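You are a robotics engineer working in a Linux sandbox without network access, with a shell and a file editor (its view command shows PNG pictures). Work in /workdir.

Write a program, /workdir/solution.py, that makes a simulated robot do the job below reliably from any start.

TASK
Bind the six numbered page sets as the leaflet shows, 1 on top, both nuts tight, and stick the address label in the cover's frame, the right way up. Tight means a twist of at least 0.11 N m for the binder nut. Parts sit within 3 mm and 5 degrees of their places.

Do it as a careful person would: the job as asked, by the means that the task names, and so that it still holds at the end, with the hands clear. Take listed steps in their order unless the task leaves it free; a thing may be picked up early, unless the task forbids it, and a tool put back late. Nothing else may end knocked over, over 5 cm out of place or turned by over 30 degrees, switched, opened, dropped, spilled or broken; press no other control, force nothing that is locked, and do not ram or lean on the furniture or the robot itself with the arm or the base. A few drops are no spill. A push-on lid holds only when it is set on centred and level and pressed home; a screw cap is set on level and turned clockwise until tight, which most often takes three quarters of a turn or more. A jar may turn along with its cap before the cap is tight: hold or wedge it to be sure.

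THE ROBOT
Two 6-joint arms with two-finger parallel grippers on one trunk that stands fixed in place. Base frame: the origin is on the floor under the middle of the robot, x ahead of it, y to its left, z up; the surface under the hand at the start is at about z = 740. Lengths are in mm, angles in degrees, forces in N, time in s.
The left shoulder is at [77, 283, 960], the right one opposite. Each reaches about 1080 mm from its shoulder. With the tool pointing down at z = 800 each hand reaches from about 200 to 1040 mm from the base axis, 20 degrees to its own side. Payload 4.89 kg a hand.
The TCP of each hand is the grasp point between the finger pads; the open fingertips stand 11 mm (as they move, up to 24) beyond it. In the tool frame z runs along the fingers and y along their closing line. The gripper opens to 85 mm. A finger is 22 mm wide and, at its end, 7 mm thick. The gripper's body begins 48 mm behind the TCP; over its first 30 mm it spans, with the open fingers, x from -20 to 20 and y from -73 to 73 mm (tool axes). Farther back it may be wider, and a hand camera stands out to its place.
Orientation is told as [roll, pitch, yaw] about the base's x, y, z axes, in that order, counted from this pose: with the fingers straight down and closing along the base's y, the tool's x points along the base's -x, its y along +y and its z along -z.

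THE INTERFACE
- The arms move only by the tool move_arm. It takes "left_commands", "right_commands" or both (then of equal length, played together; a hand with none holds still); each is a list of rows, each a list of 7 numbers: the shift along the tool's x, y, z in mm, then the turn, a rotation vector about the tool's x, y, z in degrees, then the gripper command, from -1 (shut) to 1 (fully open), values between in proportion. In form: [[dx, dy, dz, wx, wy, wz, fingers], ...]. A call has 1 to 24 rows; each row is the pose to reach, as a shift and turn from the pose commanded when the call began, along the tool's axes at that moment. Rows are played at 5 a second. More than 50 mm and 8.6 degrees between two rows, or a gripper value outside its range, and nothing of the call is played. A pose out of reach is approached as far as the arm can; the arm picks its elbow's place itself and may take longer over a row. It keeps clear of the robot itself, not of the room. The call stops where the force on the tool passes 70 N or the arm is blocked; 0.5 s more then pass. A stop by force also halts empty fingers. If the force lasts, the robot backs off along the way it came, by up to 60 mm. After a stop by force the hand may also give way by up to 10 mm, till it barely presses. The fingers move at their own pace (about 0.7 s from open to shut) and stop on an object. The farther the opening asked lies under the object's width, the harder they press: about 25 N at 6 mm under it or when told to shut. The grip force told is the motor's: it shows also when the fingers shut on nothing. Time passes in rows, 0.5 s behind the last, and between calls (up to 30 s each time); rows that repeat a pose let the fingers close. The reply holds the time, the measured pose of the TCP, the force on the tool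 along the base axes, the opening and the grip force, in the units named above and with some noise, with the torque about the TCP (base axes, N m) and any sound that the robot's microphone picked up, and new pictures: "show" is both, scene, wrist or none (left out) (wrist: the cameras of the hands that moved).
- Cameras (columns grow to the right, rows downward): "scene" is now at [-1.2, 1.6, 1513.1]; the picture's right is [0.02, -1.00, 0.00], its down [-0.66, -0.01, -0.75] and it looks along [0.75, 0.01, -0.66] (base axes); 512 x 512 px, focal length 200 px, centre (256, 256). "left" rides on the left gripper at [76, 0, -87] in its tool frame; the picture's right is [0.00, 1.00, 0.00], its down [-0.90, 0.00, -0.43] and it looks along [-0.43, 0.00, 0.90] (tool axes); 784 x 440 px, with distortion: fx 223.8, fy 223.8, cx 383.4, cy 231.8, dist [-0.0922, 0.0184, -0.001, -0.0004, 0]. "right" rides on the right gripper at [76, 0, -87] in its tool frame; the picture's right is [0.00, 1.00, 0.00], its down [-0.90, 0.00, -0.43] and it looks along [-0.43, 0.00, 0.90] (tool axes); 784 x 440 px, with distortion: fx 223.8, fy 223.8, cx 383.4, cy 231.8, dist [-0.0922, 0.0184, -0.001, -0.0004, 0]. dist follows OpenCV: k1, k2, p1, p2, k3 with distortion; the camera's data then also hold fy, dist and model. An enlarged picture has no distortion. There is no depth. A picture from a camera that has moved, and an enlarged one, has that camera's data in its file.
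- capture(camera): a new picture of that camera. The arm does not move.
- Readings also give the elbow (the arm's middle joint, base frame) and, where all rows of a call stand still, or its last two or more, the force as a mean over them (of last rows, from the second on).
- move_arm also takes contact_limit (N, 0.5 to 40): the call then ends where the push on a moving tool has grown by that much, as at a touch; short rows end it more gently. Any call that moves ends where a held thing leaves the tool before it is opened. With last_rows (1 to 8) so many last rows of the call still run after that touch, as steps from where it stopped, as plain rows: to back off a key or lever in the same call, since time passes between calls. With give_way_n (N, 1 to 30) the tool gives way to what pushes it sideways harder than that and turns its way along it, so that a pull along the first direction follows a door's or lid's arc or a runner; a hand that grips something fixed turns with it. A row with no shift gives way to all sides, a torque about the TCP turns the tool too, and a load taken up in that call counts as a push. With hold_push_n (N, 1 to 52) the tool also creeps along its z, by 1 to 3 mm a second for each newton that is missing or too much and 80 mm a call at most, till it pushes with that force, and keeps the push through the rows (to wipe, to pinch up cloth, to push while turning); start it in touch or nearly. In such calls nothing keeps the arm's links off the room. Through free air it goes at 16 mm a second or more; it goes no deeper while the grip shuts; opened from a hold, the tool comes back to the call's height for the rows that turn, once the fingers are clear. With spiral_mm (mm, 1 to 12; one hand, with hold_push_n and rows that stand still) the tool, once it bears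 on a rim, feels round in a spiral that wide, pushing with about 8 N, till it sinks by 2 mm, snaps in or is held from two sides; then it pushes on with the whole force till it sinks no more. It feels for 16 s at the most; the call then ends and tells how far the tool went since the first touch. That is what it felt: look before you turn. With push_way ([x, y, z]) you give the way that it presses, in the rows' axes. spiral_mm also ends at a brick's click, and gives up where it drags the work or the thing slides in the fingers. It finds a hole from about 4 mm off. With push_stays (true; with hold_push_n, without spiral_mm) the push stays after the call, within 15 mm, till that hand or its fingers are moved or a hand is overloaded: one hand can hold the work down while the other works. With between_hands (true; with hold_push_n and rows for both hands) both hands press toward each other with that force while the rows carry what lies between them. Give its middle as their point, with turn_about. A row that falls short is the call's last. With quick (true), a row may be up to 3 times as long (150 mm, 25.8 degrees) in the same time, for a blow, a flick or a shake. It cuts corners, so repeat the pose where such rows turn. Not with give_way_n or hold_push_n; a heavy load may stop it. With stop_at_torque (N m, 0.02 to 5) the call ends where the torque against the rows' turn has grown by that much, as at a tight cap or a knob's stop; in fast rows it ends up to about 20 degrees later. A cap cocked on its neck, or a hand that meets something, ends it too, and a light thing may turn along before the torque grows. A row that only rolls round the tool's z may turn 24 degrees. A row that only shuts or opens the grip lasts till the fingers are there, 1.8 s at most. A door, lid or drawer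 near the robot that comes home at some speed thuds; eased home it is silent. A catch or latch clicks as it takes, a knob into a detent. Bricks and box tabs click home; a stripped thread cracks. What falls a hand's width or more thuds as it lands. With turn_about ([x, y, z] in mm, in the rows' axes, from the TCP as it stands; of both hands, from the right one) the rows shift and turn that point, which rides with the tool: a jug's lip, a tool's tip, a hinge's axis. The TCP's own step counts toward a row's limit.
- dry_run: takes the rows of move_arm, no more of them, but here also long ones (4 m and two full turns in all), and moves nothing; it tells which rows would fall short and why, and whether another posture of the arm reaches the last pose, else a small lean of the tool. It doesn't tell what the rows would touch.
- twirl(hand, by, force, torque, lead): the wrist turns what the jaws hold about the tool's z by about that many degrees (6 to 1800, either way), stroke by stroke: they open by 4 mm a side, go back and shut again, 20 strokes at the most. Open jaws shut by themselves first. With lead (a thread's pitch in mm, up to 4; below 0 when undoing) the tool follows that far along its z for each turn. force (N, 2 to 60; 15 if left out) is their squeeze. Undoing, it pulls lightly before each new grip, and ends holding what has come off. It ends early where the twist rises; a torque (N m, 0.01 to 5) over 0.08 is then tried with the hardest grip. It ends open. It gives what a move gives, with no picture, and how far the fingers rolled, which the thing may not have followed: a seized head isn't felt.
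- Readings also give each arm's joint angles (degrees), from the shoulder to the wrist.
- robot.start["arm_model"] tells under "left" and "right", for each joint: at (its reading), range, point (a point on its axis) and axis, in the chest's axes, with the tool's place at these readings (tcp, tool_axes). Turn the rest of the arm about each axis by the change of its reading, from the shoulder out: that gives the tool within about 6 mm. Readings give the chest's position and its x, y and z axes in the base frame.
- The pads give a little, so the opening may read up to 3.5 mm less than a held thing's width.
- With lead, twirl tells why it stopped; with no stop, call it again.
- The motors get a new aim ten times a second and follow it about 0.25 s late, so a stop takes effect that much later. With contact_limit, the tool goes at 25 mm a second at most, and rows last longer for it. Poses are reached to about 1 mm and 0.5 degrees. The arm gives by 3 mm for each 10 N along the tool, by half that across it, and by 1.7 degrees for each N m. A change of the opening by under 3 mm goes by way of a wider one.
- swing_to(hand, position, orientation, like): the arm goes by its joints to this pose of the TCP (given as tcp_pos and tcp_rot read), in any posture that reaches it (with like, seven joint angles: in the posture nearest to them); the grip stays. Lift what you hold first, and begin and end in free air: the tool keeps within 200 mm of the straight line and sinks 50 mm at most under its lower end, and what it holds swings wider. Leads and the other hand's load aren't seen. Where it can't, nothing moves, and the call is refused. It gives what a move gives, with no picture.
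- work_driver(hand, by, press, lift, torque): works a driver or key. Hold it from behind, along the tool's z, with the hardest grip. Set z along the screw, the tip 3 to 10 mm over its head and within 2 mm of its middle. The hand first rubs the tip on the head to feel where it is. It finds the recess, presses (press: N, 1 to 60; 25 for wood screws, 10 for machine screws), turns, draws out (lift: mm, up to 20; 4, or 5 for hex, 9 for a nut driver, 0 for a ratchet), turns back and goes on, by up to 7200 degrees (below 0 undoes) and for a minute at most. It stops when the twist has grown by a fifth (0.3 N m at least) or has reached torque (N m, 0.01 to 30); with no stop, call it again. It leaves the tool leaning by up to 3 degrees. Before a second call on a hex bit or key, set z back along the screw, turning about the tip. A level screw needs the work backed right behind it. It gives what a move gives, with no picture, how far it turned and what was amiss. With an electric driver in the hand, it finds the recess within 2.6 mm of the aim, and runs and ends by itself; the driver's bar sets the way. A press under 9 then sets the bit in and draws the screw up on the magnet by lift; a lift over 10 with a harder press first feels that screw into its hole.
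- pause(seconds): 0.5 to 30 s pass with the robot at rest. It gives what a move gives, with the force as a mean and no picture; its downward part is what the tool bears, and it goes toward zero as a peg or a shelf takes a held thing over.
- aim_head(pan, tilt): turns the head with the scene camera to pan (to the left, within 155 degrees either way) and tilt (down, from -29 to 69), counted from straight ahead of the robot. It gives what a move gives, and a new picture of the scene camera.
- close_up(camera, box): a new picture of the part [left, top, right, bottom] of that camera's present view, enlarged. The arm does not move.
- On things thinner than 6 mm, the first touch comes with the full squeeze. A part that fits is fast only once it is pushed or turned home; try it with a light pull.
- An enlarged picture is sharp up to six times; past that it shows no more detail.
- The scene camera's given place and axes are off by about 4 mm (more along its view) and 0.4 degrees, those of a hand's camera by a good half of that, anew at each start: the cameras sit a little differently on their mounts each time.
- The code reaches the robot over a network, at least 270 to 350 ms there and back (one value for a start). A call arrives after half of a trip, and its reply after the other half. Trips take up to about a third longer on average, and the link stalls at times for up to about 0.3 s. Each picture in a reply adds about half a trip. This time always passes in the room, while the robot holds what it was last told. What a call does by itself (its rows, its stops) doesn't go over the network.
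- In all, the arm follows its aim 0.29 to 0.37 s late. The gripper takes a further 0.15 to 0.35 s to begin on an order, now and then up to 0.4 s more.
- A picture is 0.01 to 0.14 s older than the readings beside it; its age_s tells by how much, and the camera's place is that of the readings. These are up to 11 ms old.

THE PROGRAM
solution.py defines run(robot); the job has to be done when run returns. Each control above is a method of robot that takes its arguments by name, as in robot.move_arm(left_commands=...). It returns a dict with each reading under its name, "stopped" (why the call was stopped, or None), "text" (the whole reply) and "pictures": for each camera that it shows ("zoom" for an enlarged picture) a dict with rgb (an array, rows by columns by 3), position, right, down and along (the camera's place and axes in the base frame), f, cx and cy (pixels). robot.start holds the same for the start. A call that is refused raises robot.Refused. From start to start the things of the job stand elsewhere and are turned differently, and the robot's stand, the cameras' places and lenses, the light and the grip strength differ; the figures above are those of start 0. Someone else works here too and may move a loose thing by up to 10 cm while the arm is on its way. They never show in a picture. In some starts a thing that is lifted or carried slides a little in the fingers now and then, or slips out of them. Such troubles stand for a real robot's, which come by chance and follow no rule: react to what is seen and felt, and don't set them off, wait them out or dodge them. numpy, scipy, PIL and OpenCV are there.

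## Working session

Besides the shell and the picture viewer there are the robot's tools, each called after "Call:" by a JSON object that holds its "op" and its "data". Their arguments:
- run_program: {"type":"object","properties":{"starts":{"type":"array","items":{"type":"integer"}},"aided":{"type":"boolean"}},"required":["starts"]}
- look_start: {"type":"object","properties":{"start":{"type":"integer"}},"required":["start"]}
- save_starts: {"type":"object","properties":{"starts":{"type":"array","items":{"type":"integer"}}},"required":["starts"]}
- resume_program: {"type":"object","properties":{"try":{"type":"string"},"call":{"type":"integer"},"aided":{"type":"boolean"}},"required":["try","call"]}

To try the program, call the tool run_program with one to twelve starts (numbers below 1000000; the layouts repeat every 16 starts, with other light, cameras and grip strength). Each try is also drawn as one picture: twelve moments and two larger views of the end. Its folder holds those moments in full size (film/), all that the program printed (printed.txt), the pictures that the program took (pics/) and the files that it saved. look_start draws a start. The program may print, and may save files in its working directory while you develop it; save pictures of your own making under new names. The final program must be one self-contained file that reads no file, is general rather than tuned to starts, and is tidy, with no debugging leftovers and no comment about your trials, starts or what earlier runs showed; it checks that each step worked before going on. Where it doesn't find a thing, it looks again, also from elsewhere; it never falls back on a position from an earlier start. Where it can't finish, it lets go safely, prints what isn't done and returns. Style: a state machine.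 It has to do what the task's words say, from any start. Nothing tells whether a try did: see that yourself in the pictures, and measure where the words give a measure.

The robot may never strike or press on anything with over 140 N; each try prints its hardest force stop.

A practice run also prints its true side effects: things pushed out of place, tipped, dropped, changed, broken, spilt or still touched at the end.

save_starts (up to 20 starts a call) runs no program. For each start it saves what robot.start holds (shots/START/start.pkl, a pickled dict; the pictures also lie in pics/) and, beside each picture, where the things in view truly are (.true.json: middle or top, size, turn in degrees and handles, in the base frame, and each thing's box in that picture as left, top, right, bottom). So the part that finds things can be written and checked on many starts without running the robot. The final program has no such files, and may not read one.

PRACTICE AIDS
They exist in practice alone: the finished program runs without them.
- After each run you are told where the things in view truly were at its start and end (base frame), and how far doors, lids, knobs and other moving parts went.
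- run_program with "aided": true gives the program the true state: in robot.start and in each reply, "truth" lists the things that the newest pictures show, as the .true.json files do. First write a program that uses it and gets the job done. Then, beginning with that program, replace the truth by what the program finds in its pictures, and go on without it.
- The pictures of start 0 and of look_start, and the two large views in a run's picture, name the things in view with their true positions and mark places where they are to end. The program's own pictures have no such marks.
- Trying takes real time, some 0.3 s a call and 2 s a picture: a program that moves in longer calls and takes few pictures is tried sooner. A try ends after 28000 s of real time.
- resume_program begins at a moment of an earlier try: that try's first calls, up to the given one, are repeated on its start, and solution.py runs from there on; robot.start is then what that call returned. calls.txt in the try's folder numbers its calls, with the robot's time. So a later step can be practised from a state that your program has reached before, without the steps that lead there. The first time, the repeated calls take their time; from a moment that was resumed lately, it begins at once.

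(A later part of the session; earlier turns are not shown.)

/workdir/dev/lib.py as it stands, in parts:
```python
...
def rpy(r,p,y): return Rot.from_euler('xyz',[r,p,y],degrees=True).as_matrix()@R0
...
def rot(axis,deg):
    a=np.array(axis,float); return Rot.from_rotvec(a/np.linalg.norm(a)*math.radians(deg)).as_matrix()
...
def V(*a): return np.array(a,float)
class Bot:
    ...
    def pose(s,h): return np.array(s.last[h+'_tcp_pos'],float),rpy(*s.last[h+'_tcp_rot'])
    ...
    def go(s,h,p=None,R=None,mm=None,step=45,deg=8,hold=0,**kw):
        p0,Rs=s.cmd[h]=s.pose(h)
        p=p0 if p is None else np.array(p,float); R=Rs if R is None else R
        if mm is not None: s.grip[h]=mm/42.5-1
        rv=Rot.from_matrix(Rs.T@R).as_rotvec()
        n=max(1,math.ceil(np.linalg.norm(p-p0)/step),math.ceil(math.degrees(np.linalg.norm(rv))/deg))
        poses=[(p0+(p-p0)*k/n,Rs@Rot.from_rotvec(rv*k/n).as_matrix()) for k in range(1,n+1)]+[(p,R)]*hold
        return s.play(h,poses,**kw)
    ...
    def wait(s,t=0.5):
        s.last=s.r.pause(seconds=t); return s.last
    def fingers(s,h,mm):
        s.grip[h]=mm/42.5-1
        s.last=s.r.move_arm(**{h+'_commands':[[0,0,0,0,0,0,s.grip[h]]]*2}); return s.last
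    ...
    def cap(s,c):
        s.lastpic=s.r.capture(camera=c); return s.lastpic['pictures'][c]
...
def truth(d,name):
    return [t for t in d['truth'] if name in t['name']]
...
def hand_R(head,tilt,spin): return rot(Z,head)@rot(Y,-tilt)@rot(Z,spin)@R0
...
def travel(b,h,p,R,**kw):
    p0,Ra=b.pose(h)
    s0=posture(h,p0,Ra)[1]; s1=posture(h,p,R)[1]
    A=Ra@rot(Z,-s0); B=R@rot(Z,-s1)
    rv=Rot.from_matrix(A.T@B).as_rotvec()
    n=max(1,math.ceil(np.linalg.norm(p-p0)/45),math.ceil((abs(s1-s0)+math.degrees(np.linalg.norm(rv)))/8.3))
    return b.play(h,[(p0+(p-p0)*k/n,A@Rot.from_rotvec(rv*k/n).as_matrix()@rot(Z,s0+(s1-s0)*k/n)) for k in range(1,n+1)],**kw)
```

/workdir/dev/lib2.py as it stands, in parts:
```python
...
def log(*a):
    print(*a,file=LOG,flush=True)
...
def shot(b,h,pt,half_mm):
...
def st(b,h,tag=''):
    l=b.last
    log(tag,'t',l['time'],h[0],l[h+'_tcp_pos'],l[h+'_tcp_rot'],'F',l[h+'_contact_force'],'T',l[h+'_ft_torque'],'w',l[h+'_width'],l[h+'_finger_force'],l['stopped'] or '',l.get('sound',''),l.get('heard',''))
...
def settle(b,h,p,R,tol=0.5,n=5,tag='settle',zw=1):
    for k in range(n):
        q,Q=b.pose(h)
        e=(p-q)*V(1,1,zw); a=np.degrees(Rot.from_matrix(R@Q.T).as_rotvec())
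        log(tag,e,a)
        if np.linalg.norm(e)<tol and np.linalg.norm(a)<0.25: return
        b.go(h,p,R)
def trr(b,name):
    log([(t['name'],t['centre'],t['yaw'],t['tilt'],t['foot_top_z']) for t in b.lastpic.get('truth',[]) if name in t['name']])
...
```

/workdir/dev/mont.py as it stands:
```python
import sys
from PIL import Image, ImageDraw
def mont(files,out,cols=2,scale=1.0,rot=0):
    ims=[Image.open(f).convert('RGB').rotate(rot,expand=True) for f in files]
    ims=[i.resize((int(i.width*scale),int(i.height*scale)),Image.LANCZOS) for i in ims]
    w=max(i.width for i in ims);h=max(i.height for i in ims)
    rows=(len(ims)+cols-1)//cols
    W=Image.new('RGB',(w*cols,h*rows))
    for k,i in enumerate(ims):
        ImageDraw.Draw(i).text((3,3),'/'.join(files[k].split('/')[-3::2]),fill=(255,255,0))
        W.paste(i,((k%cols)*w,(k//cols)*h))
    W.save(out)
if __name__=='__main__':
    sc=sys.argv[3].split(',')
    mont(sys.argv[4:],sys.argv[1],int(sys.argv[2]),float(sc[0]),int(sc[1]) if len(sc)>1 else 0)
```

Call:
{"op": "run_program", "data": {"starts": [7,11,13,6], "aided": true}}

```text
start 7: the program ran to its end; ended at 26 s after 13 calls; force stops 0; side effects: pb label is still touched; picture: runs/016_start7/film.png
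truly, at the start (base frame, mm): red page set middle [755.0, 340.0, 839.0], turned -90.0 degrees; orange page set middle [857.0, 340.0, 851.0], turned -90.0 degrees; yellow page set middle [687.0, 340.0, 831.0], turned -90.0 degrees; green page set middle [823.0, 340.0, 847.0], turned -90.0 degrees; blue page set middle [721.0, 340.0, 835.0], turned -90.0 degrees; purple page set middle [789.0, 340.0, 843.0], turned -90.0 degrees; front cover middle [891.0, 340.0, 846.0], turned -90.0 degrees; address label middle [771.0, -290.0, 815.0], turned -98.0 degrees; clamp bar middle [705.0, 33.0, 744.0], turned 58.0 degrees; binder nut middle [778.0, -123.0, 746.0], turned 94.0 degrees; binder nut middle [726.0, -78.0, 746.0], turned -35.0 degrees; post binder middle [810.0, 50.0, 818.0], turned -90.0 degrees
truly, at the end (base frame, mm): red page set middle [755.0, 340.0, 839.0], turned -90.0 degrees; orange page set middle [857.0, 340.0, 851.0], turned -90.0 degrees; yellow page set middle [687.0, 340.0, 831.0], turned -90.0 degrees; green page set middle [823.0, 340.0, 847.0], turned -90.0 degrees; blue page set middle [721.0, 340.0, 835.0], turned -90.0 degrees; purple page set middle [789.0, 340.0, 843.0], turned -90.0 degrees; front cover middle [891.0, 340.0, 846.0], turned -90.0 degrees; address label middle [774.0, -292.0, 825.0], turned -97.0 degrees; clamp bar middle [705.0, 33.0, 744.0], turned 58.0 degrees; binder nut middle [778.0, -123.0, 746.0], turned 94.0 degrees; binder nut middle [726.0, -78.0, 746.0], turned -35.0 degrees; label feeder middle [819.0, -297.0, 783.0], turned -97.0 degrees; post binder middle [810.0, 50.0, 818.0], turned -90.0 degrees; leaflet middle [1032.0, -91.0, 873.0], turned -96.0 degrees

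start 11: the program ran to its end; ended at 24 s after 13 calls; force stops 0; side effects: pb label is still touched; picture: runs/016_start11/film.png
truly, at the start (base frame, mm): red page set middle [805.0, 240.0, 839.0], turned -90.0 degrees; orange page set middle [907.0, 240.0, 851.0], turned -90.0 degrees; yellow page set middle [737.0, 240.0, 831.0], turned -90.0 degrees; green page set middle [873.0, 240.0, 847.0], turned -90.0 degrees; blue page set middle [771.0, 240.0, 835.0], turned -90.0 degrees; purple page set middle [839.0, 240.0, 843.0], turned -90.0 degrees; front cover middle [941.0, 240.0, 846.0], turned -90.0 degrees; address label middle [751.0, -423.0, 815.0], turned -68.0 degrees; clamp bar middle [940.0, -258.0, 744.0], turned -20.0 degrees; binder nut middle [722.0, -148.0, 746.0], turned -34.0 degrees; binder nut middle [788.0, -271.0, 746.0], turned 89.0 degrees; post binder middle [860.0, -50.0, 818.0], turned -90.0 degrees
truly, at the end (base frame, mm): red page set middle [805.0, 240.0, 839.0], turned -90.0 degrees; orange page set middle [907.0, 240.0, 851.0], turned -90.0 degrees; yellow page set middle [737.0, 240.0, 831.0], turned -90.0 degrees; green page set middle [873.0, 240.0, 847.0], turned -90.0 degrees; blue page set middle [771.0, 240.0, 835.0], turned -90.0 degrees; purple page set middle [839.0, 240.0, 843.0], turned -90.0 degrees; front cover middle [941.0, 240.0, 846.0], turned -90.0 degrees; address label middle [753.0, -421.0, 825.0], turned -69.0 degrees; clamp bar middle [940.0, -258.0, 744.0], turned -20.0 degrees; binder nut middle [722.0, -148.0, 746.0], turned -34.0 degrees; binder nut middle [788.0, -271.0, 746.0], turned 89.0 degrees; label feeder middle [795.0, -405.0, 783.0], turned -69.0 degrees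; post binder middle [860.0, -50.0, 818.0], turned -90.0 degrees

start 13: the program ran to its end; ended at 25 s after 13 calls; force stops 0; side effects: pb label is still touched; picture: runs/016_start13/film.png
truly, at the start (base frame, mm): red page set middle [755.0, 290.0, 839.0], turned -90.0 degrees; orange page set middle [857.0, 290.0, 851.0], turned -90.0 degrees; yellow page set middle [687.0, 290.0, 831.0], turned -90.0 degrees; green page set middle [823.0, 290.0, 847.0], turned -90.0 degrees; blue page set middle [721.0, 290.0, 835.0], turned -90.0 degrees; purple page set middle [789.0, 290.0, 843.0], turned -90.0 degrees; front cover middle [891.0, 290.0, 846.0], turned -90.0 degrees; address label middle [786.0, -387.0, 815.0], turned -98.0 degrees; clamp bar middle [656.0, -106.0, 744.0], turned -123.0 degrees; binder nut middle [846.0, -174.0, 746.0], turned -74.0 degrees; binder nut middle [850.0, -261.0, 746.0], turned -40.0 degrees; post binder middle [810.0, 0.0, 818.0], turned -90.0 degrees
truly, at the end (base frame, mm): red page set middle [755.0, 290.0, 839.0], turned -90.0 degrees; orange page set middle [857.0, 290.0, 851.0], turned -90.0 degrees; yellow page set middle [687.0, 290.0, 831.0], turned -90.0 degrees; green page set middle [823.0, 290.0, 847.0], turned -90.0 degrees; blue page set middle [721.0, 290.0, 835.0], turned -90.0 degrees; purple page set middle [789.0, 290.0, 843.0], turned -90.0 degrees; front cover middle [891.0, 290.0, 846.0], turned -90.0 degrees; address label middle [786.0, -388.0, 825.0], turned -97.0 degrees; clamp bar middle [656.0, -106.0, 744.0], turned -123.0 degrees; binder nut middle [846.0, -174.0, 746.0], turned -74.0 degrees; binder nut middle [850.0, -261.0, 746.0], turned -40.0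 degrees; label feeder middle [831.0, -394.0, 783.0], turned -97.0 degrees; post binder middle [810.0, 0.0, 818.0], turned -90.0 degrees; leaflet middle [1092.0, 68.0, 873.0], turned -85.0 degrees

start 6: the program ran to its end; ended at 23 s after 13 calls; force stops 0; side effects: pb label is still touched; picture: runs/016_start6/film.png
truly, at the start (base frame, mm): red page set middle [755.0, 340.0, 839.0], turned -90.0 degrees; orange page set middle [857.0, 340.0, 851.0], turned -90.0 degrees; yellow page set middle [687.0, 340.0, 831.0], turned -90.0 degrees; green page set middle [823.0, 340.0, 847.0], turned -90.0 degrees; blue page set middle [721.0, 340.0, 835.0], turned -90.0 degrees; purple page set middle [789.0, 340.0, 843.0], turned -90.0 degrees; front cover middle [891.0, 340.0, 846.0], turned -90.0 degrees; address label middle [810.0, -345.0, 815.0], turned -94.0 degrees; clamp bar middle [864.0, -174.0, 744.0], turned 7.0 degrees; binder nut middle [826.0, -108.0, 746.0], turned -107.0 degrees; binder nut middle [849.0, -242.0, 746.0], turned -44.0 degrees; label feeder middle [858.0, -349.0, 777.0], turned -94.0 degrees; post binder middle [810.0, 50.0, 818.0], turned -90.0 degrees
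truly, at the end (base frame, mm): red page set middle [755.0, 340.0, 839.0], turned -90.0 degrees; orange page set middle [857.0, 340.0, 851.0], turned -90.0 degrees; yellow page set middle [687.0, 340.0, 831.0], turned -90.0 degrees; green page set middle [823.0, 340.0, 847.0], turned -90.0 degrees; blue page set middle [721.0, 340.0, 835.0], turned -90.0 degrees; purple page set middle [789.0, 340.0, 843.0], turned -90.0 degrees; front cover middle [891.0, 340.0, 846.0], turned -90.0 degrees; address label middle [812.0, -347.0, 827.0], turned -93.0 degrees; clamp bar middle [864.0, -174.0, 744.0], turned 7.0 degrees; binder nut middle [849.0, -242.0, 746.0], turned -44.0 degrees; label feeder middle [857.0, -349.0, 782.0], turned -93.0 degrees; post binder middle [810.0, 50.0, 818.0], turned -90.0 degrees; leaflet middle [1105.0, 98.0, 873.0], turned -106.0 degrees
```

```bash
cd /workdir; for s in 7 11 13 6; do cat runs/016_start$s/log.txt | paste -s -d'\n ' | sed "s/'address label', //; s/'label feeder', //; s/  */ /g; s/\.0\b//g"| cut -c1-250; done;  python3 dev/mont.py /tmp/m.png 7 0.48,-90 runs/016_start{7,11,6,13}/pics/*zoom.png
```

```text
38 90
at t 18.4 r [736.5, -245.5, 813.5] [-89.8, 0, 82.2] F [0, 0.7, -0.2] T [0.05, -0.02, -0.04] w 24.1 0.1 [([771, -290, 815], -98, 0, [815, 816]), ([820, -297, 777], -98, 0, [740, 815])]
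6 t 22.8 r [736.3, -245.7, 816.9] [-89.3, -0.3, 82.1] F [-0.1, 1, -9.8] T [0.27, 0.29, 0] w 0.4 19.7 [([772, -290, 817], -98, 0, [816, 818]), ([820, -297, 778], -98, 0, [740, 816])]
12 t 25.4 r [737.4, -247.6, 826] [-89.8, 0.1, 81.8] F [5.6, -2.8, -14.4] T [0.34, 0.36, 0.1] w 0.8 19.9 [([774, -292, 825], -97, 5, [821, 828]), ([819, -297, 783], -97, 5, [740, 825])]
-38 90
at t 16.9 r [727.6, -472.4, 814.5] [-90, 0, 111.9] F [0.9, 0, -0.5] T [0, 0.01, 0.04] w 23.6 0 [([751, -423, 815], -68, 0, [815, 816]), ([797, -404, 777], -68, 0, [740, 815])]
6 t 20.7 r [728.1, -472.2, 817.8] [-89.4, 0.3, 111.9] F [1.9, 0.3, -11] T [-0.33, 0.24, -0.18] w 0.7 14.3 [([752, -422, 817], -68, 1, [816, 818]), ([797, -404, 778], -68, 1, [740, 816])]
12 t 22.9 r [727.9, -470.3, 827.6] [-89.8, 0.1, 111.8] F [3.4, 4.5, -14.7] T [-0.42, 0.3, -0.23] w 1.8 15.5 [([753, -421, 825], -69, 5, [822, 829]), ([795, -405, 783], -69, 5, [740, 826])]
20 90
at t 17.3 r [750.9, -360.6, 816] [-89.8, 0, 82.2] F [-0.2, 0.3, 1.1] T [-0.03, 0, 0.03] w 24.3 0 [([786, -387, 815], -98, 0, [815, 816]), ([834, -394, 777], -98, 0, [740, 815])]
6 t 21.6 r [751.8, -361.6, 818.3] [-89, -0.1, 82.5] F [2.2, 1.8, -10.6] T [0.15, 0.26, 0.14] w 0.3 35.4 [([787, -388, 818], -98, 1, [817, 819]), ([834, -395, 779], -98, 1, [740, 817])]
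12 t 24.1 r [751.3, -362.3, 827] [-89.8, -0.2, 81.9] F [5.3, -2.2, -14] T [0.08, 0.38, -0.02] w 0.3 35.7 [([787, -389, 825], -97, 6, [822, 829]), ([831, -394, 783], -97, 6, [740, 826])]
38 72
at t 16.3 r [772.3, -304.2, 824.6] [-72.1, -0.1, 86.3] F [0, 0.5, 0.2] T [0.02, 0.01, 0.02] w 23.7 0 [([810, -345, 815], -94, 0, [815, 816]), ([858, -349, 777], -94, 0, [740, 815])]
6 t 20.1 r [773.2, -305, 827.5] [-71.4, -0.6, 86.6] F [1.8, 1.9, -10.5] T [0.23, 0.29, 0.16] w 0.4 28.4 [([811, -346, 821], -94, 1, [817, 826]), ([859, -349, 779], -94, 1, [740, 817])]
12 t 22.4 r [773.8, -305.6, 835.2] [-71.7, 0.1, 86.1] F [4.8, -2.1, -14.7] T [0.34, 0.33, 0.06] w 0.8 28.7 [([812, -347, 827], -93, 5, [821, 833]), ([857, -349, 782], -93, 5, [740, 825])]
```

View /tmp/m.png

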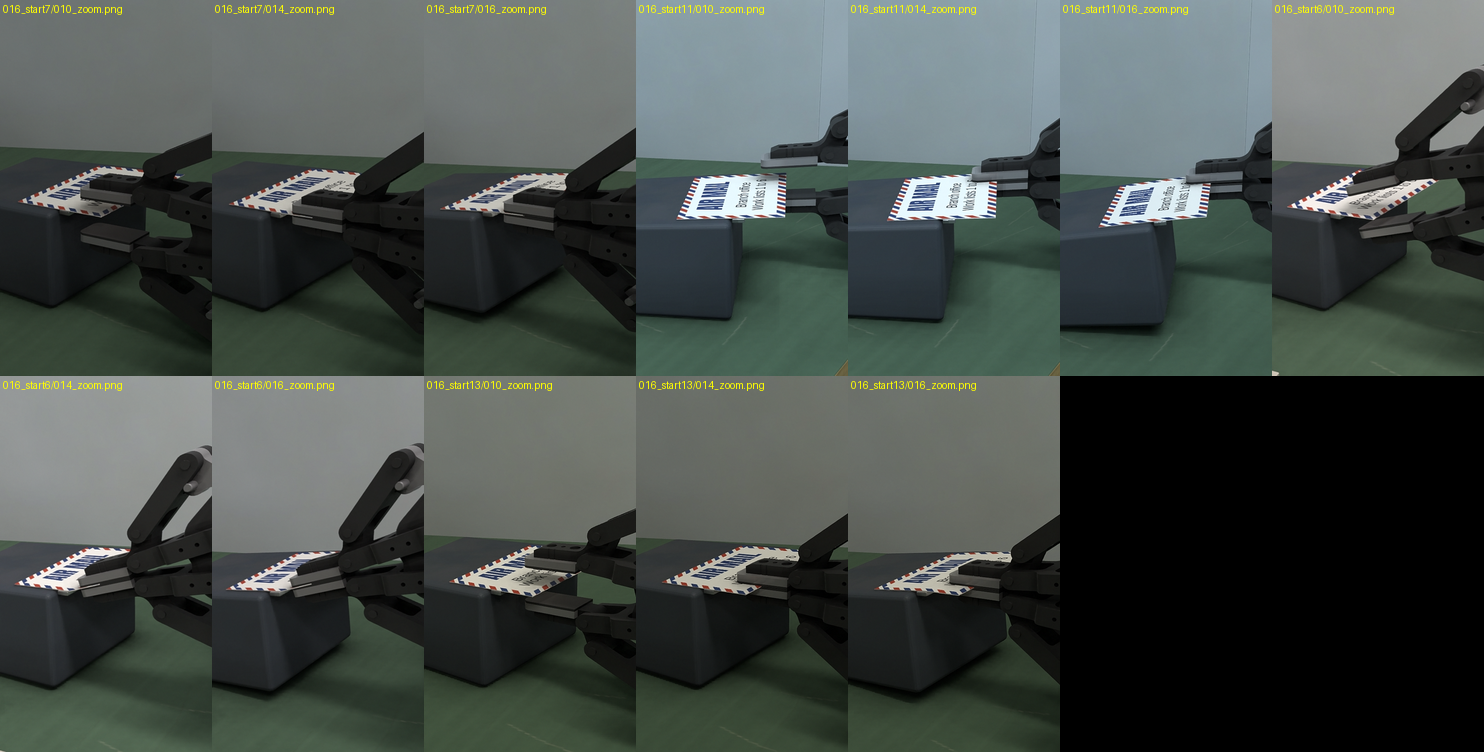

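```bash
cd /workdir; cat > dev/e13.py <<'EOF'
def run(robot):
    b=Bot(robot); h='right'
    b.go(h,V(550,-300,1100),rpy(0,0,0)); b.cap('scene')
    t=truth(b.lastpic,'address')[0]
    C=V(*t['centre']); yaw=t['yaw']+90
    off,var={743:(38,'up'),771:(38,'roll'),786:(0,'roll')}[int(C[0])]; log(off,var)
    u=rot(Z,yaw)@X; v=rot(Z,yaw)@Y
    E=C-34*u+V(0,0,0.3)+off*v
    R=hand_R(-65,65,90); p=V(C[0]-150,C[1]+380,900)
    travel(b,'left',p+V(0,0,100),R); b.go('left',p,R)
    def see(tag):
        st(b,h,tag); q,Q=b.pose(h); shot(b,'left',q+40*Q[:,2]-off*v,50); trr(b,'label')
    b.grip[h]=24/42.5-1
    R=hand_R(yaw,90,90)
    G=E+(20-24)*u
    travel(b,h,G-60*u+V(0,0,100),R); b.go(h,G-35*u,R); b.go(h,G,R,step=10); see('at')
    b.fingers(h,0); b.wait(2); see('shut')
    G,R=b.pose(h)
    if var=='up':
        for k in (3,6,10,20,40,70,100):
            b.go(h,G+Z*k,R,step=3); see(str(k))
            if np.linalg.norm(b.last[h+'_contact_force'])>13 and k>8: return
    else:
        for a in (3,6,10,15,-3,-6,-10,-15):
            b.go(h,G+Z*2,rot(u,a)@R,deg=2); see('roll %d'%a)
        b.go(h,G+Z*10,R,step=3); see('up')
EOF
cat dev/lib.py dev/lib2.py dev/e13.py > solution.py
```

```text
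(no output)
```

Call:
{"op": "run_program", "data": {"starts": [10,26,7,13], "aided": true}}

```text
start 10: the program ran to its end; ended at 28 s after 17 calls; force stops 0; side effects: pb label is still touched; picture: runs/017_start10/film.png
truly, at the start (base frame, mm): red page set middle [755.0, 90.0, 839.0], turned -90.0 degrees; orange page set middle [857.0, 90.0, 851.0], turned -90.0 degrees; yellow page set middle [687.0, 90.0, 831.0], turned -90.0 degrees; green page set middle [823.0, 90.0, 847.0], turned -90.0 degrees; blue page set middle [721.0, 90.0, 835.0], turned -90.0 degrees; purple page set middle [789.0, 90.0, 843.0], turned -90.0 degrees; front cover middle [891.0, 90.0, 846.0], turned -90.0 degrees; address label middle [743.0, -595.0, 815.0], turned -75.0 degrees; clamp bar middle [931.0, -78.0, 744.0], turned 104.0 degrees; binder nut middle [843.0, -450.0, 746.0], turned -95.0 degrees; binder nut middle [765.0, -377.0, 746.0], turned 75.0 degrees; post binder middle [810.0, -200.0, 818.0], turned -90.0 degrees
truly, at the end (base frame, mm): red page set middle [755.0, 90.0, 839.0], turned -90.0 degrees; orange page set middle [857.0, 90.0, 851.0], turned -90.0 degrees; yellow page set middle [687.0, 90.0, 831.0], turned -90.0 degrees; green page set middle [823.0, 90.0, 847.0], turned -90.0 degrees; blue page set middle [721.0, 90.0, 835.0], turned -90.0 degrees; purple page set middle [789.0, 90.0, 843.0], turned -90.0 degrees; front cover middle [891.0, 90.0, 846.0], turned -90.0 degrees; address label middle [744.0, -595.0, 823.0], turned -74.0 degrees; clamp bar middle [931.0, -78.0, 744.0], turned 104.0 degrees; binder nut middle [843.0, -450.0, 746.0], turned -95.0 degrees; binder nut middle [765.0, -377.0,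 746.0], turned 75.0 degrees; label feeder middle [788.0, -582.0, 782.0], turned -74.0 degrees; post binder middle [810.0, -200.0, 818.0], turned -90.0 degrees

start 26: the program ran to its end; ended at 39 s after 25 calls; force stops 0; side effects: pb label is still touched; picture: runs/017_start26/film.png
truly, at the start (base frame, mm): red page set middle [755.0, 90.0, 839.0], turned -90.0 degrees; orange page set middle [857.0, 90.0, 851.0], turned -90.0 degrees; yellow page set middle [687.0, 90.0, 831.0], turned -90.0 degrees; green page set middle [823.0, 90.0, 847.0], turned -90.0 degrees; blue page set middle [721.0, 90.0, 835.0], turned -90.0 degrees; purple page set middle [789.0, 90.0, 843.0], turned -90.0 degrees; front cover middle [891.0, 90.0, 846.0], turned -90.0 degrees; address label middle [743.0, -595.0, 815.0], turned -75.0 degrees; clamp bar middle [931.0, -78.0, 744.0], turned 104.0 degrees; binder nut middle [843.0, -450.0, 746.0], turned -95.0 degrees; binder nut middle [765.0, -377.0, 746.0], turned 75.0 degrees; post binder middle [810.0, -200.0, 818.0], turned -90.0 degrees
truly, at the end (base frame, mm): red page set middle [755.0, 90.0, 839.0], turned -90.0 degrees; orange page set middle [857.0, 90.0, 851.0], turned -90.0 degrees; yellow page set middle [687.0, 90.0, 831.0], turned -90.0 degrees; green page set middle [823.0, 90.0, 847.0], turned -90.0 degrees; blue page set middle [721.0, 90.0, 835.0], turned -90.0 degrees; purple page set middle [789.0, 90.0, 843.0], turned -90.0 degrees; front cover middle [891.0, 90.0, 846.0], turned -90.0 degrees; address label middle [742.0, -595.0, 906.0], turned -77.0 degrees; clamp bar middle [931.0, -78.0, 744.0], turned 104.0 degrees; binder nut middle [843.0, -450.0, 746.0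], turned -95.0 degrees; binder nut middle [765.0, -377.0, 746.0], turned 75.0 degrees; label feeder middle [790.0, -582.0, 777.0], turned -75.0 degrees; post binder middle [810.0, -200.0, 818.0], turned -90.0 degrees

start 7: the program ran to its end; ended at 46 s after 29 calls; force stops 0; side effects: pb label is still touched; picture: runs/017_start7/film.png
truly, at the start (base frame, mm): red page set middle [755.0, 340.0, 839.0], turned -90.0 degrees; orange page set middle [857.0, 340.0, 851.0], turned -90.0 degrees; yellow page set middle [687.0, 340.0, 831.0], turned -90.0 degrees; green page set middle [823.0, 340.0, 847.0], turned -90.0 degrees; blue page set middle [721.0, 340.0, 835.0], turned -90.0 degrees; purple page set middle [789.0, 340.0, 843.0], turned -90.0 degrees; front cover middle [891.0, 340.0, 846.0], turned -90.0 degrees; address label middle [771.0, -290.0, 815.0], turned -98.0 degrees; clamp bar middle [705.0, 33.0, 744.0], turned 58.0 degrees; binder nut middle [778.0, -123.0, 746.0], turned 94.0 degrees; binder nut middle [726.0, -78.0, 746.0], turned -35.0 degrees; post binder middle [810.0, 50.0, 818.0], turned -90.0 degrees
truly, at the end (base frame, mm): red page set middle [755.0, 340.0, 839.0], turned -90.0 degrees; orange page set middle [857.0, 340.0, 851.0], turned -90.0 degrees; yellow page set middle [687.0, 340.0, 831.0], turned -90.0 degrees; green page set middle [823.0, 340.0, 847.0], turned -90.0 degrees; blue page set middle [721.0, 340.0, 835.0], turned -90.0 degrees; purple page set middle [789.0, 340.0, 843.0], turned -90.0 degrees; front cover middle [891.0, 340.0, 846.0], turned -90.0 degrees; address label middle [774.0, -293.0, 821.0], turned -97.0 degrees; clamp bar middle [705.0, 33.0, 744.0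], turned 58.0 degrees; binder nut middle [778.0, -123.0, 746.0], turned 94.0 degrees; binder nut middle [726.0, -78.0, 746.0], turned -35.0 degrees; label feeder middle [820.0, -298.0, 781.0], turned -97.0 degrees; post binder middle [810.0, 50.0, 818.0], turned -90.0 degrees; leaflet middle [1032.0, -91.0, 873.0], turned -96.0 degrees

start 13: the program ran to its end; ended at 44 s after 29 calls; force stops 0; side effects: pb label is still touched; picture: runs/017_start13/film.png
truly, at the start (base frame, mm): red page set middle [755.0, 290.0, 839.0], turned -90.0 degrees; orange page set middle [857.0, 290.0, 851.0], turned -90.0 degrees; yellow page set middle [687.0, 290.0, 831.0], turned -90.0 degrees; green page set middle [823.0, 290.0, 847.0], turned -90.0 degrees; blue page set middle [721.0, 290.0, 835.0], turned -90.0 degrees; purple page set middle [789.0, 290.0, 843.0], turned -90.0 degrees; front cover middle [891.0, 290.0, 846.0], turned -90.0 degrees; address label middle [786.0, -387.0, 815.0], turned -98.0 degrees; clamp bar middle [656.0, -106.0, 744.0], turned -123.0 degrees; binder nut middle [846.0, -174.0, 746.0], turned -74.0 degrees; binder nut middle [850.0, -261.0, 746.0], turned -40.0 degrees; post binder middle [810.0, 0.0, 818.0], turned -90.0 degrees
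truly, at the end (base frame, mm): red page set middle [755.0, 290.0, 839.0], turned -90.0 degrees; orange page set middle [857.0, 290.0, 851.0], turned -90.0 degrees; yellow page set middle [687.0, 290.0, 831.0], turned -90.0 degrees; green page set middle [823.0, 290.0, 847.0], turned -90.0 degrees; blue page set middle [721.0, 290.0, 835.0], turned -90.0 degrees; purple page set middle [789.0, 290.0, 843.0], turned -90.0 degrees; front cover middle [891.0, 290.0, 846.0], turned -90.0 degrees; address label middle [787.0, -389.0, 823.0], turned -98.0 degrees; clamp bar middle [656.0, -106.0, 744.0], turned -123.0 degrees; binder nut middle [850.0, -261.0, 746.0], turned -40.0 degrees; label feeder middle [832.0, -396.0, 782.0], turned -98.0 degrees; post binder middle [810.0, 0.0, 818.0], turned -90.0 degrees
```

```bash
cd /workdir; for s in 10 26 7 13; do cat runs/017_start$s/log.txt | paste -s -d'\n ' | sed "s/'address label', //; s/'label feeder', //; s/  */ /g; s/\.0\b//g"| cut -c1-250; done
```

```text
38 up
at t 17 r [696.9, -567.2, 815.6] [-89.7, 0.3, 104.9] F [-0.2, -0.8, -0.2] T [0, 0.02, 0.02] w 24 0.2 [([743, -595, 815], -75, 0, [815, 816]), ([790, -582, 777], -75, 0, [740, 815])]
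shut t 22.3 r [696.8, -567.4, 815.5] [-89.7, 0.3, 104.8] F [0.1, 0.6, -1.2] T [-0.01, 0, 0.08] w 0.3 14.1 [([743, -595, 816], -75, 0, [815, 816]), ([790, -582, 777], -75, 0, [740, 815])]
3 t 24 r [696.8, -567.7, 816.3] [-89.2, -0.2, 104.8] F [-0.1, 0, -9.7] T [0.16, 0.28, 0.1] w 0.9 13.7 [([743, -595, 816], -75, 0, [815, 817]), ([790, -582, 778], -75, 0, [740, 815])]
6 t 25.9 r [698.4, -567.3, 820.5] [-89.7, 0.3, 104.9] F [6.3, -0.2, -14.4] T [0.21, 0.45, 0.05] w 0.9 14.9 [([745, -595, 819], -74, 2, [818, 821]), ([791, -582, 780], -74, 2, [740, 819])]
10 t 27.7 r [697.1, -567.6, 825.1] [-89.7, 0.3, 104.9] F [7.3, 0.3, -14.9] T [0.23, 0.45, 0.11] w 0.9 15.1 [([744, -595, 823], -74, 4, [821, 826]), ([788, -582, 782], -74, 4, [740, 824])]
38 up
at t 16.1 r [697.4, -566.1, 815.5] [-90.1, -0.1, 104.8] F [0.3, 0.4, 0.6] T [0.03, 0.02, 0.01] w 24.5 0 [([743, -595, 815], -75, 0, [815, 816]), ([790, -582, 777], -75, 0, [740, 815])]
shut t 21.3 r [697.3, -566, 815.7] [-89.6, -0.3, 104.8] F [-1.1, -0.4, -0.5] T [0, -0.02, 0.11] w 0.5 26.2 [([743, -595, 816], -75, 0, [815, 816]), ([790, -582, 777], -75, 0, [740, 815])]
3 t 23 r [697.5, -566.4, 820.7] [-89.6, -0.1, 104.8] F [2.9, 0.2, 0.5] T [-0.01, 0.01, 0.04] w 0.5 26.3 [([744, -595, 818], -75, 7, [815, 821]), ([790, -582, 777], -75, 0, [740, 815])]
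6 t 24.6 r [697.6, -566.3, 821.2] [-89.7, -0.2, 104.7] F [3.5, -0.7, -0.1] T [0, 0.02, 0.02] w 0.5 26.3 [([744, -595, 818], -75, 8, [815, 821]), ([790, -582, 777], -75, 0, [740, 815])]
10 t 26.4 r [696.4, -566.4, 824.9] [-89.6, -0.3, 104.8] F [0.5, 0.3, 0.4] T [0.02, 0.03, 0.06] w 0.5 26.3 [([743, -595, 821], -75, 7, [815, 826]), ([790, -582, 777], -75, 0, [740, 815])]
20 t 28.5 r [696.5, -565.1, 835.3] [-89.6, -0.3, 104.8] F [0.1, 0, -0.2] T [0.02, 0.01, -0.01] w 0.5 25.8 [([742, -593, 827], -76, 13, [815, 838]), ([790, -582, 777], -75, 0, [740, 815])]
40 t 31.3 r [698, -566, 856] [-89.6, -0.3, 104.7] F [0.1, 0.2, 0.1] T [-0.03, -0.01, 0.04] w 0.5 26.9 [([742, -594, 846], -77, 15, [832, 859]), ([790, -582, 777], -75, 0, [740, 815])]
70 t 34.7 r [696.4, -566.3, 885.3] [-89.6, -0.3, 104.8] F [-0.4, 1.1, 0.1] T [0.02, 0, 0] w 0.5 26 [([741, -594, 876], -76, 15, [862, 889]), ([790, -582, 777], -75, 0, [740, 815])]
100 t 38.3 r [697.8, -566.6, 915.9] [-89.6, -0.3, 104.8] F [0.6, 1.6, 0.2] T [0.01, 0.01, 0] w 0.5 26.8 [([742, -595, 906], -77, 15, [893, 919]), ([790, -582, 777], -75, 0, [740, 815])]
38 roll
at t 18.4 r [737.7, -245.8, 814.4] [-90, 0.1, 81.7] F [-0.9, -0.4, -0.2] T [0.01, 0.01, -0.06] w 24.3 0.1 [([771, -290, 815], -98, 0, [815, 816]), ([820, -297, 777], -98, 0, [740, 815])]
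shut t 23.8 r [737.6, -245.9, 815.3] [-90.2, 0.2, 81.7] F [-1.1, 0.5, 3.5] T [-0.06, -0.05, -0.19] w 0.6 19.5 [([771, -290, 815], -98, 0, [815, 816]), ([820, -297, 777], -98, 0, [740, 815])]
roll 3 t 25.9 r [737.6, -245.8, 816.5] [-90.3, -3, 81.8] F [0.6, 2.1, 2.8] T [-0.11, -0.07, -0.15] w 0.6 19.5 [([771, -290, 816], -98, 0, [815, 817]), ([820, -297, 777], -98, 0, [740, 815])]
roll 6 t 27.9 r [737.6, -245.8, 817.6] [-90, -5.7, 82] F [2.1, 1.9, 1.7] T [-0.08, -0.05, 0.33] w 0.6 19.4 [([771, -290, 817], -98, 0, [815, 819]), ([820, -297, 777], -98, 0, [740, 815])]
roll 10 t 30.2 r [737.5, -245.7, 819] [-90.5, -9.7, 81.7] F [0, 0.9, 6.9] T [-0.17, -0.2, 0.26] w 0.6 20 [([771, -290, 818], -98, 0, [815, 821]), ([820, -297, 777], -98, 0, [740, 815])]
roll 15 t 32.4 r [737.5, -245.8, 820.2] [-90.9, -14.5, 81.5] F [-0.1, 0.2, 13.8] T [-0.33, -0.3, -0.21] w 0.8 19.6 [([771, -290, 819], -98, 0, [815, 824]), ([820, -297, 777], -98, 0, [740, 815])]
roll -3 t 35.9 r [737.5, -245.3, 815.3] [-89.7, 1.7, 81.8] F [0.5, 3, 7.9] T [0.41, -0.33, 0.2] w 0.8 19.8 [([771, -290, 815], -98, 0, [815, 816]), ([819, -297, 777], -98, 0, [740, 815])]
roll -6 t 38.2 r [737.4, -245.4, 815.2] [-89.9, 6.3, 82] F [3.5, 3.1, 2.8] T [0.46, -0.15, 0.05] w 3 21.5 [([771, -290, 815], -98, 0, [815, 816]), ([819, -297, 777], -98, 0, [740, 815])]
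roll -10 t 40.2 r [737.3, -245.4, 815.3] [-89.9, 9.9, 82] F [0.8, 4.6, -0.5] T [0.52, -0.05, 0.1] w 3.9 23.3 [([771, -290, 815], -98, 0, [815, 816]), ([819, -297, 777], -98, 0, [740, 815])]
roll -15 t 42.4 r [737.2, -245.3, 815.3] [-89.8, 15.4, 82] F [0.2, 8.5, -6.3] T [0.68, 0.07, 0.17] w 5.8 26.2 [([771, -290, 815], -98, 0, [815, 816]), ([819, -297, 777], -98, 0, [740, 815])]
up t 44.9 r [739.7, -248.3, 822.3] [-89.4, 1.1, 81.3] F [4, -0.2, -12.6] T [0.35, 0.33, 0.24] w 0.9 19.4 [([774, -293, 821], -97, 3, [819, 823]), ([820, -298, 781], -97, 3, [740, 821])]
0 roll
at t 17.1 r [748.8, -381, 816.6] [-90.1, 0, 81.7] F [-0.7, 0, 0.7] T [-0.01, 0, 0] w 24.3 0 [([786, -387, 815], -98, 0, [815, 816]), ([834, -394, 777], -98, 0, [740, 815])]
shut t 22.5 r [748.5, -381.2, 815.8] [-89.7, 0, 81.7] F [-2.3, -0.4, -0.6] T [0.01, 0.09, -0.05] w 0.5 35.2 [([786, -387, 816], -98, 0, [815, 816]), ([834, -394, 777], -98, 0, [740, 815])]
roll 3 t 24.5 r [748.6, -382.2, 816.8] [-89.1, -1.8, 81.8] F [-0.2, 0.2, -4] T [-0.69, 0.35, -0.06] w 0.7 35.2 [([786, -388, 816], -98, 1, [815, 818]), ([834, -395, 778], -98, 1, [740, 817])]
roll 6 t 26.7 r [749, -381.9, 816.9] [-89.7, -5.8, 81.5] F [1.3, -1.8, -4.4] T [-0.78, 0.41, -0.05] w 2.5 36.7 [([786, -388, 817], -99, 1, [815, 818]), ([835, -394, 779], -99, 1, [740, 817])]
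roll 10 t 28.9 r [749.2, -381.9, 817.8] [-89.5, -10.2, 81.3] F [4.5, -6.5, -12.7] T [-0.83, 0.49, -0.33] w 3.7 39 [([786, -388, 817], -99, 2, [815, 820]), ([835, -395, 780], -99, 2, [740, 819])]
roll 15 t 31.1 r [749, -381.9, 817.9] [-89.5, -14.5, 81.6] F [5.6, -6.9, -12.2] T [-0.94, 0.47, -0.33] w 5.3 40.8 [([786, -388, 818], -99, 2, [815, 820]), ([835, -394, 780], -99, 2, [740, 819])]
roll -3 t 34.5 r [749.2, -379.1, 816.5] [-89.9, 0.4, 82.1] F [5.2, -1.7, -13.6] T [0.4, 0.29, -0.15] w 0.1 34.9 [([786, -385, 816], -99, 0, [816, 817]), ([834, -393, 778], -99, 0, [740, 816])]
roll -6 t 36.7 r [749.3, -379.6, 818.1] [-89.5, 5.1, 82.5] F [4.3, 3.1, -12.4] T [0.89, 0.2, 0.32] w 2 36.8 [([786, -385, 818], -99, 1, [816, 819]), ([834, -393, 779], -99, 1, [740, 818])]
roll -10 t 39 r [747.2, -379.9, 817.8] [-89.8, 10, 82.3] F [6.8, 4.4, -13.8] T [0.93, 0.25, 0.4] w 3.4 39.7 [([785, -386, 817], -98, 2, [815, 819]), ([833, -394, 779], -98, 2, [740, 819])]
roll -15 t 41.2 r [747.9, -382, 818.2] [-90.2, 14.7, 81.3] F [3.3, 3.4, -10.8] T [1, 0.2, 0.44] w 5.1 40.9 [([786, -388, 818], -97, 3, [815, 821]), ([834, -395, 780], -97, 3, [740, 820])]
up t 43.4 r [749.4, -383.2, 824.2] [-89.3, 1.2, 80.3] F [7.6, -0.3, -15.1] T [0.52, 0.31, -0.31] w 1.1 36 [([787, -389, 823], -98, 4, [820, 826]), ([832, -396, 782], -98, 4, [740, 824])]
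```

```bash
cd /workdir; cat > dev/e14.py <<'EOF'
def run(robot):
    b=Bot(robot); h='right'
    b.go(h,V(550,-300,1100),rpy(0,0,0)); b.cap('scene')
    t=truth(b.lastpic,'address')[0]
    C=V(*t['centre']); yaw=t['yaw']+90
    off={743:38,771:0,786:0,751:20}[int(C[0])]; log(off)
    u=rot(Z,yaw)@X; v=rot(Z,yaw)@Y
    E=C-34*u+V(0,0,0.3)+off*v
    R=hand_R(-65,65,90); p=V(C[0]-50,C[1]+380,880)
    travel(b,'left',p+V(0,0,100),R); b.go('left',p,R)
    def see(tag):
        q,Q=b.pose(h); st(b,h,tag+' d=%.1f'%((q-E)@u+24)); shot(b,'left',q+30*Q[:,2],30); trr(b,'label')
    b.grip[h]=24/42.5-1
    R=hand_R(yaw,90,90)
    G=E+(20-24)*u
    travel(b,h,G-70*u+V(0,0,100),R); b.go(h,G-45*u,R)
    for d in (19,20.5,22,23.5,25,27):
        G=E+(d-24)*u
        b.go(h,G,R,step=10); settle(b,h,G,R,0.5,2,tag='#')
        b.fingers(h,0); see('shut')
        b.go(h,G+4*Z,R,step=2); see('up')
        if b.last[h+'_contact_force'][2]>-3:
            b.go(h,G+12*Z,R,step=2); see('up2');b.go(h,G+60*Z,R,step=4); see('up3'); return
        b.go(h,G,R); b.fingers(h,14); see('open')
EOF
cat dev/lib.py dev/lib2.py dev/e14.py > solution.py
```

```text
(no output)
```

Call:
{"op": "run_program", "data": {"starts": [10,7,13,11], "aided": true}}

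```text
start 10: the program ran to its end; ended at 88 s after 65 calls; force stops 0; side effects: none; picture: runs/018_start10/film.png
truly, at the start (base frame, mm): red page set middle [755.0, 90.0, 839.0], turned -90.0 degrees; orange page set middle [857.0, 90.0, 851.0], turned -90.0 degrees; yellow page set middle [687.0, 90.0, 831.0], turned -90.0 degrees; green page set middle [823.0, 90.0, 847.0], turned -90.0 degrees; blue page set middle [721.0, 90.0, 835.0], turned -90.0 degrees; purple page set middle [789.0, 90.0, 843.0], turned -90.0 degrees; front cover middle [891.0, 90.0, 846.0], turned -90.0 degrees; address label middle [743.0, -595.0, 815.0], turned -75.0 degrees; clamp bar middle [931.0, -78.0, 744.0], turned 104.0 degrees; binder nut middle [843.0, -450.0, 746.0], turned -95.0 degrees; binder nut middle [765.0, -377.0, 746.0], turned 75.0 degrees; post binder middle [810.0, -200.0, 818.0], turned -90.0 degrees
truly, at the end (base frame, mm): red page set middle [755.0, 90.0, 839.0], turned -90.0 degrees; orange page set middle [857.0, 90.0, 851.0], turned -90.0 degrees; yellow page set middle [687.0, 90.0, 831.0], turned -90.0 degrees; green page set middle [823.0, 90.0, 847.0], turned -90.0 degrees; blue page set middle [721.0, 90.0, 835.0], turned -90.0 degrees; purple page set middle [789.0, 90.0, 843.0], turned -90.0 degrees; front cover middle [891.0, 90.0, 846.0], turned -90.0 degrees; address label middle [742.0, -596.0, 815.0], turned -74.0 degrees; binder nut middle [843.0, -450.0, 746.0], turned -95.0 degrees; binder nut middle [765.0, -377.0, 746.0], turned 75.0 degrees; label feeder middle [790.0, -582.0, 777.0], turned -74.0 degrees; post binder middle [810.0, -200.0, 818.0], turned -90.0 degrees

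start 7: the program ran to its end; ended at 94 s after 65 calls; force stops 0; side effects: none; picture: runs/018_start7/film.png
truly, at the start (base frame, mm): red page set middle [755.0, 340.0, 839.0], turned -90.0 degrees; orange page set middle [857.0, 340.0, 851.0], turned -90.0 degrees; yellow page set middle [687.0, 340.0, 831.0], turned -90.0 degrees; green page set middle [823.0, 340.0, 847.0], turned -90.0 degrees; blue page set middle [721.0, 340.0, 835.0], turned -90.0 degrees; purple page set middle [789.0, 340.0, 843.0], turned -90.0 degrees; front cover middle [891.0, 340.0, 846.0], turned -90.0 degrees; address label middle [771.0, -290.0, 815.0], turned -98.0 degrees; clamp bar middle [705.0, 33.0, 744.0], turned 58.0 degrees; binder nut middle [778.0, -123.0, 746.0], turned 94.0 degrees; binder nut middle [726.0, -78.0, 746.0], turned -35.0 degrees; post binder middle [810.0, 50.0, 818.0], turned -90.0 degrees
truly, at the end (base frame, mm): red page set middle [755.0, 340.0, 839.0], turned -90.0 degrees; orange page set middle [857.0, 340.0, 851.0], turned -90.0 degrees; yellow page set middle [687.0, 340.0, 831.0], turned -90.0 degrees; green page set middle [823.0, 340.0, 847.0], turned -90.0 degrees; blue page set middle [721.0, 340.0, 835.0], turned -90.0 degrees; purple page set middle [789.0, 340.0, 843.0], turned -90.0 degrees; front cover middle [891.0, 340.0, 846.0], turned -90.0 degrees; address label middle [771.0, -290.0, 815.0], turned -98.0 degrees; clamp bar middle [705.0, 33.0, 744.0], turned 58.0 degrees; binder nut middle [778.0, -123.0, 746.0], turned 94.0 degrees; binder nut middle [726.0, -78.0, 746.0], turned -35.0 degrees; label feeder middle [819.0, -297.0, 777.0], turned -98.0 degrees; post binder middle [810.0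, 50.0, 818.0], turned -90.0 degrees; leaflet middle [1032.0, -91.0, 873.0], turned -96.0 degrees

start 13: the program ran to its end; ended at 92 s after 65 calls; force stops 0; side effects: none; picture: runs/018_start13/film.png
truly, at the start (base frame, mm): red page set middle [755.0, 290.0, 839.0], turned -90.0 degrees; orange page set middle [857.0, 290.0, 851.0], turned -90.0 degrees; yellow page set middle [687.0, 290.0, 831.0], turned -90.0 degrees; green page set middle [823.0, 290.0, 847.0], turned -90.0 degrees; blue page set middle [721.0, 290.0, 835.0], turned -90.0 degrees; purple page set middle [789.0, 290.0, 843.0], turned -90.0 degrees; front cover middle [891.0, 290.0, 846.0], turned -90.0 degrees; address label middle [786.0, -387.0, 815.0], turned -98.0 degrees; clamp bar middle [656.0, -106.0, 744.0], turned -123.0 degrees; binder nut middle [846.0, -174.0, 746.0], turned -74.0 degrees; binder nut middle [850.0, -261.0, 746.0], turned -40.0 degrees; post binder middle [810.0, 0.0, 818.0], turned -90.0 degrees
truly, at the end (base frame, mm): red page set middle [755.0, 290.0, 839.0], turned -90.0 degrees; orange page set middle [857.0, 290.0, 851.0], turned -90.0 degrees; yellow page set middle [687.0, 290.0, 831.0], turned -90.0 degrees; green page set middle [823.0, 290.0, 847.0], turned -90.0 degrees; blue page set middle [721.0, 290.0, 835.0], turned -90.0 degrees; purple page set middle [789.0, 290.0, 843.0], turned -90.0 degrees; front cover middle [891.0, 290.0, 846.0], turned -90.0 degrees; address label middle [785.0, -386.0, 815.0], turned -99.0 degrees; clamp bar middle [656.0, -106.0, 744.0], turned -123.0 degrees; binder nut middle [850.0, -261.0, 746.0], turned -40.0 degrees; label feeder middle [834.0, -393.0, 777.0],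 turned -99.0 degrees; post binder middle [810.0, 0.0, 818.0], turned -90.0 degrees; leaflet middle [1092.0, 68.0, 873.0], turned -85.0 degrees

start 11: the program ran to its end; ended at 87 s after 66 calls; force stops 0; side effects: none; picture: runs/018_start11/film.png
truly, at the start (base frame, mm): red page set middle [805.0, 240.0, 839.0], turned -90.0 degrees; orange page set middle [907.0, 240.0, 851.0], turned -90.0 degrees; yellow page set middle [737.0, 240.0, 831.0], turned -90.0 degrees; green page set middle [873.0, 240.0, 847.0], turned -90.0 degrees; blue page set middle [771.0, 240.0, 835.0], turned -90.0 degrees; purple page set middle [839.0, 240.0, 843.0], turned -90.0 degrees; front cover middle [941.0, 240.0, 846.0], turned -90.0 degrees; address label middle [751.0, -423.0, 815.0], turned -68.0 degrees; clamp bar middle [940.0, -258.0, 744.0], turned -20.0 degrees; binder nut middle [722.0, -148.0, 746.0], turned -34.0 degrees; binder nut middle [788.0, -271.0, 746.0], turned 89.0 degrees; post binder middle [860.0, -50.0, 818.0], turned -90.0 degrees
truly, at the end (base frame, mm): red page set middle [805.0, 240.0, 839.0], turned -90.0 degrees; orange page set middle [907.0, 240.0, 851.0], turned -90.0 degrees; yellow page set middle [737.0, 240.0, 831.0], turned -90.0 degrees; green page set middle [873.0, 240.0, 847.0], turned -90.0 degrees; blue page set middle [771.0, 240.0, 835.0], turned -90.0 degrees; purple page set middle [839.0, 240.0, 843.0], turned -90.0 degrees; front cover middle [941.0, 240.0, 846.0], turned -90.0 degrees; address label middle [750.0, -424.0, 815.0], turned -67.0 degrees; clamp bar middle [940.0, -258.0, 744.0], turned -20.0 degrees; binder nut middle [722.0, -148.0, 746.0], turned -34.0 degrees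; binder nut middle [788.0, -271.0, 746.0], turned 89.0 degrees; label feeder middle [796.0, -405.0, 777.0], turned -67.0 degrees; post binder middle [860.0, -50.0, 818.0], turned -90.0 degrees
```

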